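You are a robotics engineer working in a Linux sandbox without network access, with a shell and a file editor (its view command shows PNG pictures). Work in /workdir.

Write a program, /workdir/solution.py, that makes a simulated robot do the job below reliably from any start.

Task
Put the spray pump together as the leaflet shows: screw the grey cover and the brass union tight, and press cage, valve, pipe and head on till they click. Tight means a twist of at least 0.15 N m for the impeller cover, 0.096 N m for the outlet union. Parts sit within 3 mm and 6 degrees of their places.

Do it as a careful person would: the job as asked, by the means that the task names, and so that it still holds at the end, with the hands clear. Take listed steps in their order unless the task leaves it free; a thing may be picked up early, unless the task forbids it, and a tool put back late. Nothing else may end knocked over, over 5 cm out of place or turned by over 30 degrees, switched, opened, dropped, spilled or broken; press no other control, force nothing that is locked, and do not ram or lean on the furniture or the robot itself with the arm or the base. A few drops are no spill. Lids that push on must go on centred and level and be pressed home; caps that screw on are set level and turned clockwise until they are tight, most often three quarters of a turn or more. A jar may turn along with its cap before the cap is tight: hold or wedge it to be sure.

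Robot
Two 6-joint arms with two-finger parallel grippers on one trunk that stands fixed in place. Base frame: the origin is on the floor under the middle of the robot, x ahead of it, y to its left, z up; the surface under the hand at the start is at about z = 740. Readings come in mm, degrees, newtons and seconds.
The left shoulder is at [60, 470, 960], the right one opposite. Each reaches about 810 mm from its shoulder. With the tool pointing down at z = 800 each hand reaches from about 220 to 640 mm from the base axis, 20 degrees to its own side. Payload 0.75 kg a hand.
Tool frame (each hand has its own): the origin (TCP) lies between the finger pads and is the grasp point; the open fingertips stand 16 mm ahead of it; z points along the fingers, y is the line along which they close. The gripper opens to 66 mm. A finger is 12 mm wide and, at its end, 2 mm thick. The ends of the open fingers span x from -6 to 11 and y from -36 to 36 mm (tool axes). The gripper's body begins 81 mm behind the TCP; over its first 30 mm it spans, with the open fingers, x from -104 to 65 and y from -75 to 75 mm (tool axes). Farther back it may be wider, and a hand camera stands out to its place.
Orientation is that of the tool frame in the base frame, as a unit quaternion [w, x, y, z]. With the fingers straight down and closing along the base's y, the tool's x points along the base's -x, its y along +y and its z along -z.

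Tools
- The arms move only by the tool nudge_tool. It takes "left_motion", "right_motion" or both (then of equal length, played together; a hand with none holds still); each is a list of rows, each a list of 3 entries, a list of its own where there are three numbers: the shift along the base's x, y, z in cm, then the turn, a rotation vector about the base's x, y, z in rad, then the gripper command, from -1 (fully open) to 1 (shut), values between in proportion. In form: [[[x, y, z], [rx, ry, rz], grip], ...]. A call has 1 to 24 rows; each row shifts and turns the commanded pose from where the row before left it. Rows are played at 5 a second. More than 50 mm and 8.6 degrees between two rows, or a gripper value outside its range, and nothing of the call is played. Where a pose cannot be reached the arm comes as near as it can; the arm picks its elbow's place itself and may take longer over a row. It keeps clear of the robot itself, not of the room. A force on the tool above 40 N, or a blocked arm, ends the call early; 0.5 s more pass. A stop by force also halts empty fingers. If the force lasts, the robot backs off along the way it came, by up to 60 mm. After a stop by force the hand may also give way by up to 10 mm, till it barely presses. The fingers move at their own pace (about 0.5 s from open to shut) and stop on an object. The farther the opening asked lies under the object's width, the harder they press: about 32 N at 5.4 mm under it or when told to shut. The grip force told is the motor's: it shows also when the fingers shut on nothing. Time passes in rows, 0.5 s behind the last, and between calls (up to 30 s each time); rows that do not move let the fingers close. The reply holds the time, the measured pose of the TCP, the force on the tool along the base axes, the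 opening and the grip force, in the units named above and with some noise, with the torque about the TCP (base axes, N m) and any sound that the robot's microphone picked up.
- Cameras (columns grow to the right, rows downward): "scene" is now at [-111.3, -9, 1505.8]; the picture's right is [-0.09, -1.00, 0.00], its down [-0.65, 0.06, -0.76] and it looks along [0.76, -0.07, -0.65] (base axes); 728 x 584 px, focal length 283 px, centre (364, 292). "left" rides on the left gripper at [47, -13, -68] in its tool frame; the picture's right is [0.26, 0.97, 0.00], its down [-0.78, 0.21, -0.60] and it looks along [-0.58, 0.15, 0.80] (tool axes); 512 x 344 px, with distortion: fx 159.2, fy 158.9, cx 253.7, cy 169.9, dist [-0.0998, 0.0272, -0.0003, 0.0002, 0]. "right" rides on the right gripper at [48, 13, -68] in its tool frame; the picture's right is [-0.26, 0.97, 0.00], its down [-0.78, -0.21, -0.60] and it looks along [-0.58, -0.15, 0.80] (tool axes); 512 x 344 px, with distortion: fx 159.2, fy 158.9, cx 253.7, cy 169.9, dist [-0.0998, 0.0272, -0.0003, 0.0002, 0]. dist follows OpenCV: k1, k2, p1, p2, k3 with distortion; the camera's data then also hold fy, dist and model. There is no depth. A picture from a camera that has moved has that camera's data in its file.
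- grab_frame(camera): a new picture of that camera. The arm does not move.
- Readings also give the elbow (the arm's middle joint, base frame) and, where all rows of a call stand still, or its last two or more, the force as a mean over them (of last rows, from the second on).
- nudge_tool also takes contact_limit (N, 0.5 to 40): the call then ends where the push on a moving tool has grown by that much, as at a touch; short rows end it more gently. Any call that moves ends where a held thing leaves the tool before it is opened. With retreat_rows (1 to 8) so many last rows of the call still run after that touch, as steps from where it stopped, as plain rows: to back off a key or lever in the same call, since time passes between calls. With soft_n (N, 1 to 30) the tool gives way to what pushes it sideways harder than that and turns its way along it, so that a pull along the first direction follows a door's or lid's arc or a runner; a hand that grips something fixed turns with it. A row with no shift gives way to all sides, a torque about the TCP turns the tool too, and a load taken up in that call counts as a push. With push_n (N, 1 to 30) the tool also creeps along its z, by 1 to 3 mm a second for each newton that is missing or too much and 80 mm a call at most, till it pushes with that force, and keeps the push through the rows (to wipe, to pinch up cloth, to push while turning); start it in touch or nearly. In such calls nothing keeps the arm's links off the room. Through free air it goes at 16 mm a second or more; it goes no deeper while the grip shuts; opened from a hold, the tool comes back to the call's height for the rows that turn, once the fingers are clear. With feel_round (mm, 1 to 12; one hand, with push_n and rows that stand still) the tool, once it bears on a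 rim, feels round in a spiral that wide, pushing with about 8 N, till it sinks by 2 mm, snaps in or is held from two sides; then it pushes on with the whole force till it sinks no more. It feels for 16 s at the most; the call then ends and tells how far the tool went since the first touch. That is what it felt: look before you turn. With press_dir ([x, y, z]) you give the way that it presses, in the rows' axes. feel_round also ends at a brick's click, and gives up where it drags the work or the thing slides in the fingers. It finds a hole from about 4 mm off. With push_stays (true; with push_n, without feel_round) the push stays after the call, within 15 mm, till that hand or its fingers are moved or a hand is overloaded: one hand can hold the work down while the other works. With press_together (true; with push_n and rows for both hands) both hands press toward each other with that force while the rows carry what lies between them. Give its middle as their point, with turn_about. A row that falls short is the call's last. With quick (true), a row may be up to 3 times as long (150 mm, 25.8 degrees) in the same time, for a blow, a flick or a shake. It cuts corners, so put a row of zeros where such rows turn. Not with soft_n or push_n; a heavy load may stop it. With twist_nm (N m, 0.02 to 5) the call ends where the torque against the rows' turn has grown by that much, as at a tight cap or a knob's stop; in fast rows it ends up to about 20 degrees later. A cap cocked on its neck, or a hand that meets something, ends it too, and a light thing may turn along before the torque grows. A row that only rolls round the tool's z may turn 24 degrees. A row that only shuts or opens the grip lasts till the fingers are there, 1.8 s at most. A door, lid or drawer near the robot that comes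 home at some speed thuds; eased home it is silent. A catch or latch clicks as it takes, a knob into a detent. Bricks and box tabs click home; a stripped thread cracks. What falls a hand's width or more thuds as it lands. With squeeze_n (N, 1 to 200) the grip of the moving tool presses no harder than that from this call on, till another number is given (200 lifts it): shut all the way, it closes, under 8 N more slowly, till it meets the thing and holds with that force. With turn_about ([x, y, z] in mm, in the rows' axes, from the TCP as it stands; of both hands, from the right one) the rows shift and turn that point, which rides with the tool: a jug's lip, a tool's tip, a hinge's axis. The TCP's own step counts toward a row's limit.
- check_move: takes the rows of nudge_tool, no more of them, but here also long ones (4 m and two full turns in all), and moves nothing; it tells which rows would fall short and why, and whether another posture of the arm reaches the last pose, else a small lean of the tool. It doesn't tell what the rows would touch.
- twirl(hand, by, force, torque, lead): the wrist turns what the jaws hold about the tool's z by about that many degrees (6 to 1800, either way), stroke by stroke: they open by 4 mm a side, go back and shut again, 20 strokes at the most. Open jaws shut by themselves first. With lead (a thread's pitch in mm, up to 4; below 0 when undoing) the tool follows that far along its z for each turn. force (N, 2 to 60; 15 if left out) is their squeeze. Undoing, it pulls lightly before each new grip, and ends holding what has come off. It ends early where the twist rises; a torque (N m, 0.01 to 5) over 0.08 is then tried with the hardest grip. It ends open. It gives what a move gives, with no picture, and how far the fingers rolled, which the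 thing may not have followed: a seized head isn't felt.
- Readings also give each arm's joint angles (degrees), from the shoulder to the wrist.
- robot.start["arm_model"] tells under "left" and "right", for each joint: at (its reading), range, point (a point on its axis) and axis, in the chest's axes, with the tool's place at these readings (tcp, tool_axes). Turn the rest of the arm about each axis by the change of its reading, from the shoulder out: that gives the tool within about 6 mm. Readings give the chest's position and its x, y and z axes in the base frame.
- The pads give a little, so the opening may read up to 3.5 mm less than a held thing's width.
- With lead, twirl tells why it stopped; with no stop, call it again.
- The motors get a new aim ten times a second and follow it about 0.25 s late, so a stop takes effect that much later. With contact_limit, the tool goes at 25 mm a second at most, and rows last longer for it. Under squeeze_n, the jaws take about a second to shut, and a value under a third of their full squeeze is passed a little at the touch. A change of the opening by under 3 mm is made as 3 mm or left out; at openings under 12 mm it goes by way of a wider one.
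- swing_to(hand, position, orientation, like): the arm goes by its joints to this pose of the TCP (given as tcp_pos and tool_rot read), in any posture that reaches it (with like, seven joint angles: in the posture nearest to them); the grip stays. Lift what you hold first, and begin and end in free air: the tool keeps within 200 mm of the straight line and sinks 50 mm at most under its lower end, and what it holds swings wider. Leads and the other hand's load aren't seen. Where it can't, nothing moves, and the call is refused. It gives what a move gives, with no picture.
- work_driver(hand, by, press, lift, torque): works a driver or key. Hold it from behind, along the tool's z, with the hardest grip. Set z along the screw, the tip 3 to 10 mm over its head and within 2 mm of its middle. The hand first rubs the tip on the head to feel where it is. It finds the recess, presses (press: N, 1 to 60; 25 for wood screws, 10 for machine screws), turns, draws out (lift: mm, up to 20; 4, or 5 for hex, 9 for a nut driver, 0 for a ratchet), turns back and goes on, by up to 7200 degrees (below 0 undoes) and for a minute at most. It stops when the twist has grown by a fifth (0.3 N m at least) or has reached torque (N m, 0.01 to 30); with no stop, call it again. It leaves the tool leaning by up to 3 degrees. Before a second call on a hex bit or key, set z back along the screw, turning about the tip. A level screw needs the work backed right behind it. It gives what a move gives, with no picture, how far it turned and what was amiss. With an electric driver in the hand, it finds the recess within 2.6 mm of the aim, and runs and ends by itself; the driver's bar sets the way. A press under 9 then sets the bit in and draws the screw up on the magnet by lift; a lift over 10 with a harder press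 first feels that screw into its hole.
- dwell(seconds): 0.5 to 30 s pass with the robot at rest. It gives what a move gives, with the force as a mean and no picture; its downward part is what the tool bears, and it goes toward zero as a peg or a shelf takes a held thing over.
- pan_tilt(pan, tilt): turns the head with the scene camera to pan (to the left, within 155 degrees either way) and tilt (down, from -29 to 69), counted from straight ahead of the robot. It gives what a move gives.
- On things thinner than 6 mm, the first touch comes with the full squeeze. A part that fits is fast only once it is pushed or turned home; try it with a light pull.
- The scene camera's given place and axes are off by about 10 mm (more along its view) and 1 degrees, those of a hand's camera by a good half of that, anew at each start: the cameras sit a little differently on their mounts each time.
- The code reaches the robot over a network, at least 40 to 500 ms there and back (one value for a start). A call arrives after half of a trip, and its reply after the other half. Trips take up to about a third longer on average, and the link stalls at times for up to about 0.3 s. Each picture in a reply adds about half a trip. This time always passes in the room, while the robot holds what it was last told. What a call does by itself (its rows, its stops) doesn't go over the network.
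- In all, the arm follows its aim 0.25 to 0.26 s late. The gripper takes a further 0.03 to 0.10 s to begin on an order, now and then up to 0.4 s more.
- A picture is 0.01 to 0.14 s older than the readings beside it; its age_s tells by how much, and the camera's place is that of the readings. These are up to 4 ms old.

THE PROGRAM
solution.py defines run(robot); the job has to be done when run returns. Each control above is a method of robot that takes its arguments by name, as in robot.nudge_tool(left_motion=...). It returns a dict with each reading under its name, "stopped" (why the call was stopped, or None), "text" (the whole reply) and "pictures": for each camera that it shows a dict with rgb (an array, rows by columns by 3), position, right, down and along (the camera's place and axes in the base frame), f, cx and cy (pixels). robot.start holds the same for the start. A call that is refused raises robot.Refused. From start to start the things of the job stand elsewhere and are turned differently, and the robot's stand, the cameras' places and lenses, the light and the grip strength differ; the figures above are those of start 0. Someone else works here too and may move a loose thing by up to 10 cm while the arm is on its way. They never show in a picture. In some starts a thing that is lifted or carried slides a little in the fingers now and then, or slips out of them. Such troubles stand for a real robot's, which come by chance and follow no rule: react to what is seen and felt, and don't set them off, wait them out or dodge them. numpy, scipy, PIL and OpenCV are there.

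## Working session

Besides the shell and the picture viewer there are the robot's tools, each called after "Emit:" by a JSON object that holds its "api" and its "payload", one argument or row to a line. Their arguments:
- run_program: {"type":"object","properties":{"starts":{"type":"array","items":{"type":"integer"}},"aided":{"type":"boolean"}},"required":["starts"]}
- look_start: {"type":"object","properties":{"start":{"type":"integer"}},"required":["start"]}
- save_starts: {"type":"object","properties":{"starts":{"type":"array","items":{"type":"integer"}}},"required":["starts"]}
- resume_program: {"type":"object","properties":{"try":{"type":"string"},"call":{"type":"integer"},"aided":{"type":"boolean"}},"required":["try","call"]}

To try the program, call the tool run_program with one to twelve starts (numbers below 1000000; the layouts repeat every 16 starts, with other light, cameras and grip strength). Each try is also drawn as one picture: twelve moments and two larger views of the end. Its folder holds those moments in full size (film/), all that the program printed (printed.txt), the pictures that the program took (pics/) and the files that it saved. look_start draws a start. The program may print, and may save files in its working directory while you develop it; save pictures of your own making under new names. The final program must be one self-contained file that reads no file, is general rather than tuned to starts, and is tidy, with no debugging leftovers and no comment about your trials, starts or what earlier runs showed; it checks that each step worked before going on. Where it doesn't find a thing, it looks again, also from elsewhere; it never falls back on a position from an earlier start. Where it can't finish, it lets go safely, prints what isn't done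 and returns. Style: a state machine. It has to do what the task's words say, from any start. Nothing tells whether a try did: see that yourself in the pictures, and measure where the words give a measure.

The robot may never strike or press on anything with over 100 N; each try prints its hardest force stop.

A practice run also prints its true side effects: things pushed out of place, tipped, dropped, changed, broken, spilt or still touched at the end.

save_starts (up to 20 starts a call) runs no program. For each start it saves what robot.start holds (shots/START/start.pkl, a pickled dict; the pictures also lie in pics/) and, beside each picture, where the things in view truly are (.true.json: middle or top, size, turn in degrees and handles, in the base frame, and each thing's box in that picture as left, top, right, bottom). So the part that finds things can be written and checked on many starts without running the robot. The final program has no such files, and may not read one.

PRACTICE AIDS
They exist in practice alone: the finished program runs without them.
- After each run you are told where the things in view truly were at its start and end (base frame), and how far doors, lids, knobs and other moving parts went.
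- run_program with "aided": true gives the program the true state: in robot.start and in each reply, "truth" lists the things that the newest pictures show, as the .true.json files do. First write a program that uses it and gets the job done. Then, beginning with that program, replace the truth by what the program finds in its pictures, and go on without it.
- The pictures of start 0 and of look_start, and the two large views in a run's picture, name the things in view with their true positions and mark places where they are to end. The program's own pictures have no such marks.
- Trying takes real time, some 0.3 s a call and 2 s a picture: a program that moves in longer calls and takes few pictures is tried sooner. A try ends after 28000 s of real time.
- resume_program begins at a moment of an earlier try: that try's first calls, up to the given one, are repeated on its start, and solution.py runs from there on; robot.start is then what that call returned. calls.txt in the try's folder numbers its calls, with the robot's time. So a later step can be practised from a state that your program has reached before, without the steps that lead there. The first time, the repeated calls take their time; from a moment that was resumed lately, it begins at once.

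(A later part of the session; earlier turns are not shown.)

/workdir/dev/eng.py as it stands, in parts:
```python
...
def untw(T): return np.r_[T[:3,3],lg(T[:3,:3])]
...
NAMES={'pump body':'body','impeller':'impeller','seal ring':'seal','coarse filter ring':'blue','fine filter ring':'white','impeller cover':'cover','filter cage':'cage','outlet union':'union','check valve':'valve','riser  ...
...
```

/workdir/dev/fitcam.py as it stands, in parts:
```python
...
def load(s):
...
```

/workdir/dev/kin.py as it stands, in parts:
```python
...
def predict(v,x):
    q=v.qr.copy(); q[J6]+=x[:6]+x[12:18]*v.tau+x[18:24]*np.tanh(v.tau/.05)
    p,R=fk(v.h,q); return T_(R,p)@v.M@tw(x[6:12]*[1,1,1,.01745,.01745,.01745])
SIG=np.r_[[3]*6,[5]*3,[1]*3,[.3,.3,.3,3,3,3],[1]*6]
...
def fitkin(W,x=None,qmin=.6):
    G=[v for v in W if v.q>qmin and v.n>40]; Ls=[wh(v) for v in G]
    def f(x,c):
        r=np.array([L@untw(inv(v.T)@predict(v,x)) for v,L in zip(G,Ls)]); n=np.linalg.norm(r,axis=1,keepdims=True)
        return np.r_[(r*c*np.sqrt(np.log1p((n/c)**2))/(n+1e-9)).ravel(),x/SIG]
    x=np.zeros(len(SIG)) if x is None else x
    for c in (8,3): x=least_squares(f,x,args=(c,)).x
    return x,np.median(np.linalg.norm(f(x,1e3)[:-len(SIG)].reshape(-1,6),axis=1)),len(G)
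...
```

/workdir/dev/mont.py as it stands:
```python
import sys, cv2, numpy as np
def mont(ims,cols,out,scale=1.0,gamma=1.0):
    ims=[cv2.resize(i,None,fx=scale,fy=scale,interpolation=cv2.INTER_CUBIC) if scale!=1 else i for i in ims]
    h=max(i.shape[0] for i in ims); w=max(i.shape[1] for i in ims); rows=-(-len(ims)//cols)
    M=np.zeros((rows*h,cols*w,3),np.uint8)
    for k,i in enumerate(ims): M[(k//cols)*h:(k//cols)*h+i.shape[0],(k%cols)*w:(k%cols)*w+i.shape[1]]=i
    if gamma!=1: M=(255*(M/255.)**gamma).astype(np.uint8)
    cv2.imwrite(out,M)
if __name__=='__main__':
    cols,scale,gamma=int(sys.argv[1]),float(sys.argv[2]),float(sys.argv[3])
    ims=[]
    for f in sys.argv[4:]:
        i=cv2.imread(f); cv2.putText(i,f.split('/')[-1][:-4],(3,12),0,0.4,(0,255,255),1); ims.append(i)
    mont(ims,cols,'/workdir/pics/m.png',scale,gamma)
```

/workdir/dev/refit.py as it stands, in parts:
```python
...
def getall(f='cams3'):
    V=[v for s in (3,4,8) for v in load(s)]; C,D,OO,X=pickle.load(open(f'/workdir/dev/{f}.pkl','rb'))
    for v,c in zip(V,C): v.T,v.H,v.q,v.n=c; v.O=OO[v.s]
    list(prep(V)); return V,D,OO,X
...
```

```bash
cd /workdir; cat > dev/t.py <<'E'
import sys; sys.path.insert(0,'/workdir/dev')
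import kin
from refit import *
V,D,OO,X=getall('cams5_1')
print({n:{k:round(float(v),1) for k,v in d.items()} for n,d in D.items()})
for s in (3,4,8):
  for h in SH:
    W=[v for v in V if v.s==s and v.h==h]
    o=[]
    for name,sg in (('const',[1e-4]*12),('flex',[.3,.3,.3,3,3,3]+[1e-4]*6),('both',[.3,.3,.3,3,3,3]+[1]*6)):
        kin.SIG[12:]=sg; x,m,n=fitkin(W,qmin=.62); G=[v for v in W if v.q>.62 and v.n>150]
        # residual of a point 120 mm ahead of camera, in camera axes, and rotation
        r=np.array([untw(inv(v.T)@predict(v,x)) for v in G]); p=r[:,:3]+np.cross(r[:,3:],[0,0,150])
        o.append('%s chi%.1f p%s r%s'%(name,m,np.round(1.48*np.median(abs(p),0),1),np.round(57*1.48*np.median(abs(r[:,3:]),0),2)))
    print(s,h,len(G),*o); print('     off',x[:6],'flex',x[12:18],'play',x[18:],'mount',x[6:12])
print(np.percentile([v.tau for v in V],[5,50,95],axis=0))
E
OMP_NUM_THREADS=1 python3 dev/t.py
```

```text
{'body': {'pz0': 5.0, 'pz1': 8.5, 'pr': 12.7, 'hx': -21.7, 'hh': 28.9, 'hr': 10.9, 'hz': 50.9, 'nr': 19.2, 'nb': 16.4, 'ox': 43.2, 'orr': 11.7, 'oz': 54.9, 'ob': 6.2, 'dw': 7.4, 'dz': 48.1, 'nz': 61.9}, 'impeller': {'r0': 7.7, 'z0': 24.4, 'r1': 15.1, 'z1': 24.7, 'z2': 32.4, 'r2': 4.4}, 'seal': {'r': 25.8, 'b': 20.0, 'h': 0.8}, 'blue': {'r': 20.6, 'b': 9.3, 'h': 11.8}, 'white': {'r': 21.1, 'b': 9.6, 'h': 10.8}, 'cover': {'r': 26.1, 'z': 11.4, 'r1': 8.7, 'h': 39.0}, 'cage': {'r': 24.8, 'z': 29.9}, 'union': {'r0': 5.2, 'z0': 9.1, 'r1': 12.1, 'z1': 21.7, 'r2': 5.7}, 'valve': {'r': 9.9, 'z': 28.3, 'r1': 4.7, 'b0': 18.0, 'b1': 22.5}, 'pipe': {'r': 8.5, 'z': 55.9, 'r1': 4.3}, 'head': {'r0': 7.6, 'z0': 21.2, 'r1': 18.9, 'z1': 28.6}}
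3 left 40 const chi1.3 p[1.1 1.1 0.6] r[0.2  0.16 0.26] flex chi1.3 p[1.  1.  0.5] r[0.2  0.19 0.13] both chi1.3 p[1.1 0.9 0.5] r[0.21 0.2  0.14]
     off [ 0.57 -0.99  0.82 -0.57 -1.71 -0.03] flex [-0.    0.03  0.08  1.09 -0.37 -0.09] play [-0.   -0.11  0.09  0.    0.08  0.01] mount [-0.68  5.11  9.09  0.09 -0.15 -0.08]
3 right 39 const chi0.6 p[0.2 0.3 0.4] r[0.1  0.15 0.15] flex chi0.6 p[0.3 0.2 0.4] r[0.11 0.13 0.13] both chi0.6 p[0.2 0.2 0.3] r[0.11 0.13 0.13]
     off [ 0.54 -0.18  0.72 -1.52 -0.51 -2.16] flex [ 0.    0.02 -0.18 -0.18 -0.34  0.01] play [-0.   -0.02  0.08 -0.03  0.08  0.08] mount [ 0.17 -0.81 17.76 -0.48  0.22 -0.14]
4 left 38 const chi0.8 p[0.6 0.5 0.3] r[0.1  0.1  0.12] flex chi0.8 p[0.6 0.5 0.3] r[0.1  0.11 0.09] both chi0.7 p[0.5 0.4 0.3] r[0.13 0.11 0.07]
     off [ 0.35 -0.29  0.59 -0.63 -1.07 -2.42] flex [-0.   -0.    0.02  0.08 -0.21  0.02] play [-0.   -0.03  0.07  0.1   0.08 -0.01] mount [ 0.84  2.1   5.89 -0.01 -0.18  0.16]
4 right 41 const chi1.0 p[0.6 0.5 0.7] r[0.15 0.2  0.14] flex chi0.9 p[0.6 0.3 0.7] r[0.14 0.21 0.15] both chi0.9 p[0.6 0.4 0.7] r[0.16 0.19 0.15]
     off [ 0.73 -0.34  0.36 -1.38 -0.38  5.22] flex [ 0.    0.05 -0.13  0.32 -0.05  0.07] play [-0.   -0.04  0.04 -0.06  0.03  0.12] mount [ 1.99  1.33  0.68  0.29 -0.7   0.11]
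8 left 34 const chi1.1 p[0.6 0.5 0.6] r[0.16 0.27 0.22] flex chi1.0 p[0.5 0.6 0.7] r[0.17 0.21 0.16] both chi1.0 p[0.4 0.6 0.7] r[0.17 0.2  0.16]
     off [-0.67  1.03 -0.41  1.15  1.75 -1.24] flex [ 0.   -0.04 -0.19 -0.61  0.04  0.02] play [ 0.    0.11 -0.05  0.01 -0.04  0.02] mount [-6.59 -1.99  7.56  0.09  0.05  0.49]
8 right 42 const chi0.9 p[0.6 0.4 0.5] r[0.17 0.16 0.22] flex chi0.9 p[0.6 0.5 0.5] r[0.13 0.14 0.14] both chi0.9 p[0.6 0.5 0.5] r[0.11 0.15 0.12]
     off [-0.29 -0.49  0.43  1.15 -0.29 -0.59] flex [-0.    0.02 -0.04  0.83 -0.17 -0.06] play [-0.   -0.05  0.05 -0.02  0.08 -0.11] mount [ -3.18  -5.18 -12.01  -0.73  -0.02   0.04]
[[ 0.    6.35  2.93 -0.39 -0.15 -0.04]
 [ 0.    8.39  3.42 -0.01  0.13 -0.  ]
 [ 0.    9.26  3.76  0.36  0.42  0.02]]
```

```bash
cd /workdir; cat dev/fing.py | cut -c1-240; python3 - <<'E'
import pickle,cv2,sys
sys.path.insert(0,'dev')
from mont import mont
L=pickle.load(open('runs/006_start8/log.pkl','rb'))
G=[e for e in L if e['tag']=='gap']; print([(e['cam'],e['read'][e['cam']+'_finger_gap']) for e in G])
mont([G[i]['pic']['rgb'][:,:,::-1] for i in (0,2,4,5)],2,'pics/m.png',1.5,.6)
E
```

```text
import sys; sys.path.insert(0,'/workdir/dev')
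from refit import *
V,D,OO,X=getall('cams5_1'); MN={v.h:v.M for v in V}; DG=np.array([1,1,1,.01745,.01745,.01745])
G=[]
for s in (3,4,8):
    for e in pickle.load(open(f'/workdir/runs/006_start{s}/log.pkl','rb')):
        if e['tag']=='gap': v=View(e['pic']); v.c=v.c-[.5,.6]; v.h=e['cam']; v.s=s; v.gap=e['read'][v.h+'_finger_gap']; G.append(v)
M0={k:MN[k[1]]@tw(X[k][6:12]*DG) for k in X}
def fp(P,gap,sg): return np.c_[P[:,0],sg*(P[:,1]+gap/2),P[:,2]]
v=[g for g in G if g.s==8 and g.h=='right'][0]; W=inv(M0[8,'right'])
pts={'A':[(66,1,306,137),(66,-1,208,160),(40.1,1,286,141.5),(40.1,-1,225.5,155.5)],'B':[(66,1,307.5,150),(66,-1,213.5,170),(40.1,1,287,152),(40.1,-1,231,167)],
 'C':[(66,1,371,283),(66,-1,196.5,291),(40.1,1,336,283),(40.1,-1,219,291)],'D':[(66,1,412,163),(66,-1,125,218),(40.1,1,385,173),(40.1,-1,146,214)],
 'apex':[(66,1,430,232),(66,-1,111,250),(40.1,1,366,238),(40.1,-1,147,250)],'oapex':[(66,-1,63,265),(40.1,1,465,225),(40.1,-1,96,260)],
 'base':[(66,1,430,243),(66,-1,116,276),(40.1,1,366,251),(40.1,-1,151,274)],'obase':[(66,-1,70,280),(40.1,1,465,232),(40.1,-1,103,276)],
 'top':[(40.1,1,409,171),(40.1,-1,122,221),(66,-1,95,226)],'back':[(40.1,1,409,326),(40.1,-1,126,334),(66,-1,80,338)],'backx':[(40.1,1,365,340),(40.1,-1,203,341)],'knee':[(66,1,366,181),(66,-1,158,217),(40.1,1,330,189),(40.1,-1,181,215)]}
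P0={}
for n,o in pts.items():
    r=least_squares(lambda p:np.concatenate([v.px(app(W,fp(p[None],g,sg)))[0]-[a,b] for g,sg,a,b in o]),[0,0,-20.]); P0[n]=r.x; print(n,r.x.round(1),abs(r.fun).max().round(1))
def pts_of(p):
    A,B,C,Dd,A2=p.reshape(-1,3); t=np.linspace(.06,.94,24)[:,None]; u=np.linspace(.25,.75,4)[:,None]
    return np.vstack([B+t*(C-B),A2+t*(Dd-A2),A+u*(B-A)]),np.vstack([C-B+0*t,Dd-A2+0*t,B-A+0*u])
p0=np.r_[P0['A'],P0['B'],P0['C'],P0['D'],P0['A']+[0,1,0]]; p=p0.copy(); K=list(M0); xs=np.zeros((6,6))
def mount(k,x): return T_(Rz(x[0]),[0,0,0])@M0[k]@tw(np.r_[x[1:4],x[4:6]*.01745,0])
for reach in (8,6,4,3,2,2):
    ob=[]
    for g in G:
        W=inv(mount((g.s,g.h),xs[K.index((g.s,g.h))])); P,Tn=pts_of(p)
        for sg in (-1,1):
            Y=app(W,fp(P,g.gap,sg)); uv=g.px(Y); t=g.px(app(W,fp(P+Tn*.01,g.gap,sg)))-uv; n=np.c_[t[:,1],-t[:,0]]; n/=np.linalg.norm(n,axis=1)[:,None]
            off,q=match(g,dict(uv=uv,n=n),reach); ob.append((g,sg,uv+n*off[:,None],n,q))
    def f(z):
        P,_=pts_of(z[:15]); x=z[15:].reshape(6,6); Ws={k:inv(mount(k,x[i])) for i,k in enumerate(K)}
        return np.concatenate([((g.px(app(Ws[g.s,g.h],fp(P,g.gap,sg)))-e)*n).sum(1)*q for g,sg,e,n,q in ob]+[(z[:15]-p0)*.3,(x*[.5,1,1,1,4,4]).ravel()])
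    r=least_squares(f,np.r_[p,xs.ravel()],loss='soft_l1',f_scale=.4,max_nfev=15); p,xs=r.x[:15],r.x[15:].reshape(6,6)
print(p.reshape(-1,3)); print(xs); print('med',np.median(abs(r.fun)),np.percentile(abs(r.fun),90))
pickle.dump({k:mount(k,xs[i]) for i,k in enumerate(K)},open('/workdir/dev/mounts.pkl','wb'))
for i,k in enumerate(K): print(k,untw(inv(MN[k[1]])@mount(k,xs[i]))/DG)
[('right', 66.0), ('right', 53.0), ('right', 40.1), ('right', 25.8), ('right', 66.0), ('left', 66.0), ('left', 53.0), ('left', 40.1), ('left', 25.8), ('left', 66.0)]
```

View /workdir/pics/m.png

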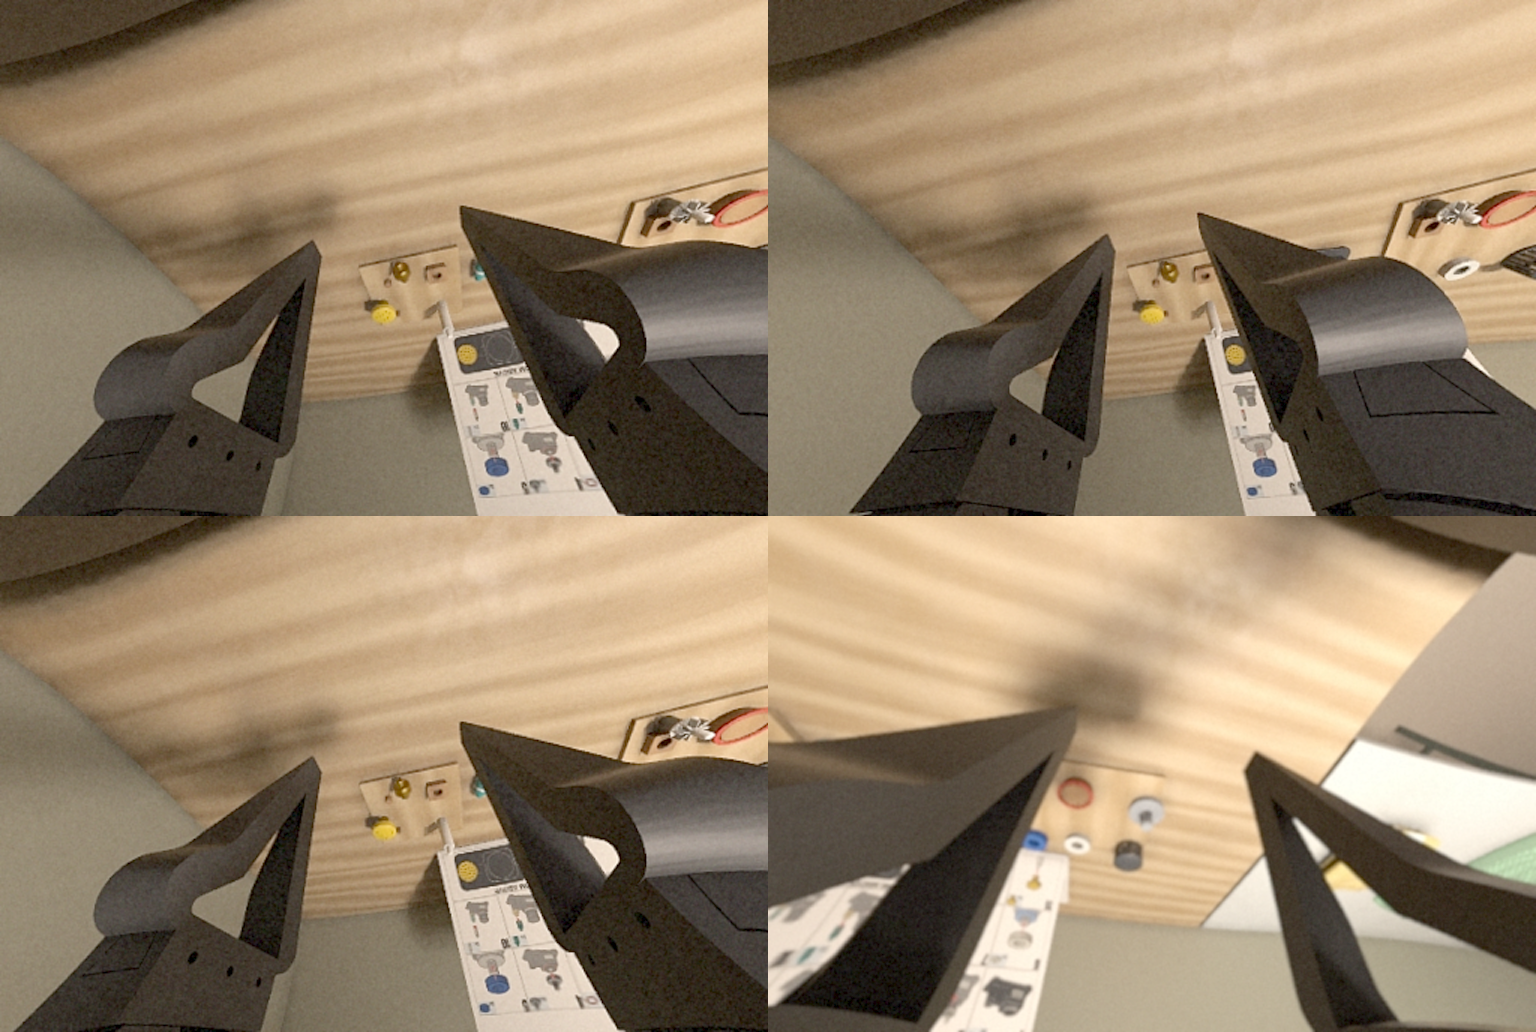

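```bash
cd /workdir; python3 - <<'E'
import json,glob,collections,sys
sys.path.insert(0,'dev')
from eng import NAMES
S=collections.defaultdict(list)
for s in range(16):
    seen={}
    for f in glob.glob(f'shots/{s}/pics/*.true.json'):
        j=json.load(open(f)); j=j if isinstance(j,list) else j.get('things',j)
        for t in j: seen[t['name']]=t
    for n,t in seen.items():
        if n in NAMES or 'board' in n: S[n].append((s,t))
for n,l in S.items():
    print(n,set(tuple(t['size']) for s,t in l))
    print('    ',' '.join('%d:%d/%d/%d'%(s,t['foot_top_z'][0]-740,t['foot_top_z'][1]-740,t['tilt']) for s,t in l))
E
```

```text
pump body {(128.0, 72.0, 63.0)}
     0:0/63/0 1:0/63/0 2:0/63/0 3:0/63/0 4:0/63/0 5:0/63/0 6:0/63/0 7:0/63/0 8:0/63/0 9:0/63/0 10:0/63/0 11:0/63/0 12:0/63/0 13:0/63/0 14:0/63/0 15:0/63/0
impeller {(30.0, 29.0, 50.0)}
     0:9/59/0 1:9/59/0 2:-11/39/75 3:9/59/0 4:9/59/0 5:9/59/0 6:0/50/0 7:9/59/0 8:9/59/0 9:9/59/0 10:9/59/0 11:9/59/0 12:9/59/0 13:9/59/0 14:9/59/0 15:9/59/0
seal ring {(51.0, 50.0, 4.0)}
     0:21/24/0 1:21/24/0 2:21/24/0 3:21/24/0 4:21/24/0 5:21/24/0 6:21/24/0 7:21/24/0 8:21/24/0 9:21/24/0 10:21/24/0 11:21/24/0 12:21/24/0 13:21/24/0 14:21/24/0 15:21/24/0
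coarse filter ring {(42.0, 40.0, 14.0)}
     0:9/23/0 1:-2/27/18 2:9/23/0 3:9/23/0 4:9/23/0 5:9/23/0 6:9/23/0 7:9/23/0 8:9/23/0 9:-1/29/20 10:9/23/0 11:9/23/0 12:9/23/0 13:9/23/0 14:9/23/0 15:9/23/0
fine filter ring {(42.0, 40.0, 12.0)}
     0:9/21/0 1:9/21/0 2:0/24/17 3:9/21/0 4:9/21/0 5:9/21/0 6:9/21/0 7:9/21/0 8:9/21/0 9:9/21/0 10:9/21/0 11:9/21/0 12:0/24/19 13:0/27/23 14:9/21/0 15:-2/26/19
impeller cover {(52.0, 52.0, 40.0)}
     0:9/49/0 1:9/49/0 2:0/53/16 3:9/49/0 4:9/49/0 5:9/49/0 6:9/49/0 7:9/49/0 8:9/49/0 9:9/49/0 10:9/49/0 11:9/49/0 12:-3/58/19 13:-3/56/17 14:9/49/0 15:-3/55/15
filter cage {(50.0, 50.0, 32.0)}
     0:9/40/0 1:9/40/0 2:9/40/0 3:9/40/0 4:9/40/0 5:9/40/0 6:9/40/0 7:9/41/0 8:9/40/0 9:0/42/13 10:9/40/0 11:9/40/0 12:9/40/0 13:-2/46/16 14:-3/46/15 15:9/40/0
outlet union {(26.0, 25.0, 34.0)}
     0:7/39/80 1:-6/33/100 2:9/34/90 3:9/34/90 4:9/34/90 5:-2/28/90 6:4/40/90 7:9/34/90 8:9/34/90 9:9/34/90 10:-3/28/90 11:9/34/90 12:-2/28/90 13:9/34/90 14:9/34/90 15:9/34/90
check valve {(22.0, 21.0, 40.0)}
     0:-4/26/90 1:-3/25/90 2:9/30/90 3:-1/26/83 4:-4/25/90 5:9/30/90 6:9/30/90 7:9/30/90 8:-3/25/90 9:9/30/90 10:9/30/90 11:-5/31/115 12:9/30/90 13:-2/23/90 14:9/30/90 15:0/26/83
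riser pipe {(17.0, 17.0, 68.0)}
     0:9/77/0 1:9/77/0 2:9/77/0 3:9/77/0 4:9/77/0 5:9/77/0 6:9/77/0 7:9/77/0 8:9/77/0 9:9/77/0 10:9/77/0 11:9/77/0 12:9/77/0 13:9/77/0 14:9/77/0 15:9/77/0
spray head {(38.0, 37.0, 30.0)}
     0:9/39/0 1:9/39/0 2:9/39/0 3:9/39/0 4:9/39/0 5:9/39/0 6:0/30/180 7:9/39/0 8:9/39/0 9:9/39/0 10:9/39/0 11:0/30/0 12:9/39/0 13:0/30/0 14:9/39/0 15:9/39/0
riser board {(150.0, 150.0, 20.0)}
     0:0/20/0 2:0/20/0 3:0/20/0 4:0/20/0 5:0/20/0 6:0/20/0 8:0/20/0 9:0/20/0 10:0/20/0 11:0/20/0 12:0/20/0 13:0/20/0 14:0/20/0
filter board {(240.0, 170.0, 24.0)}
     0:0/23/0 2:0/23/0 4:0/23/0 5:0/23/0 6:0/23/0 8:0/23/0 9:0/23/0 10:0/23/0 11:0/23/0 12:0/23/0 13:0/23/0 14:0/23/0
```

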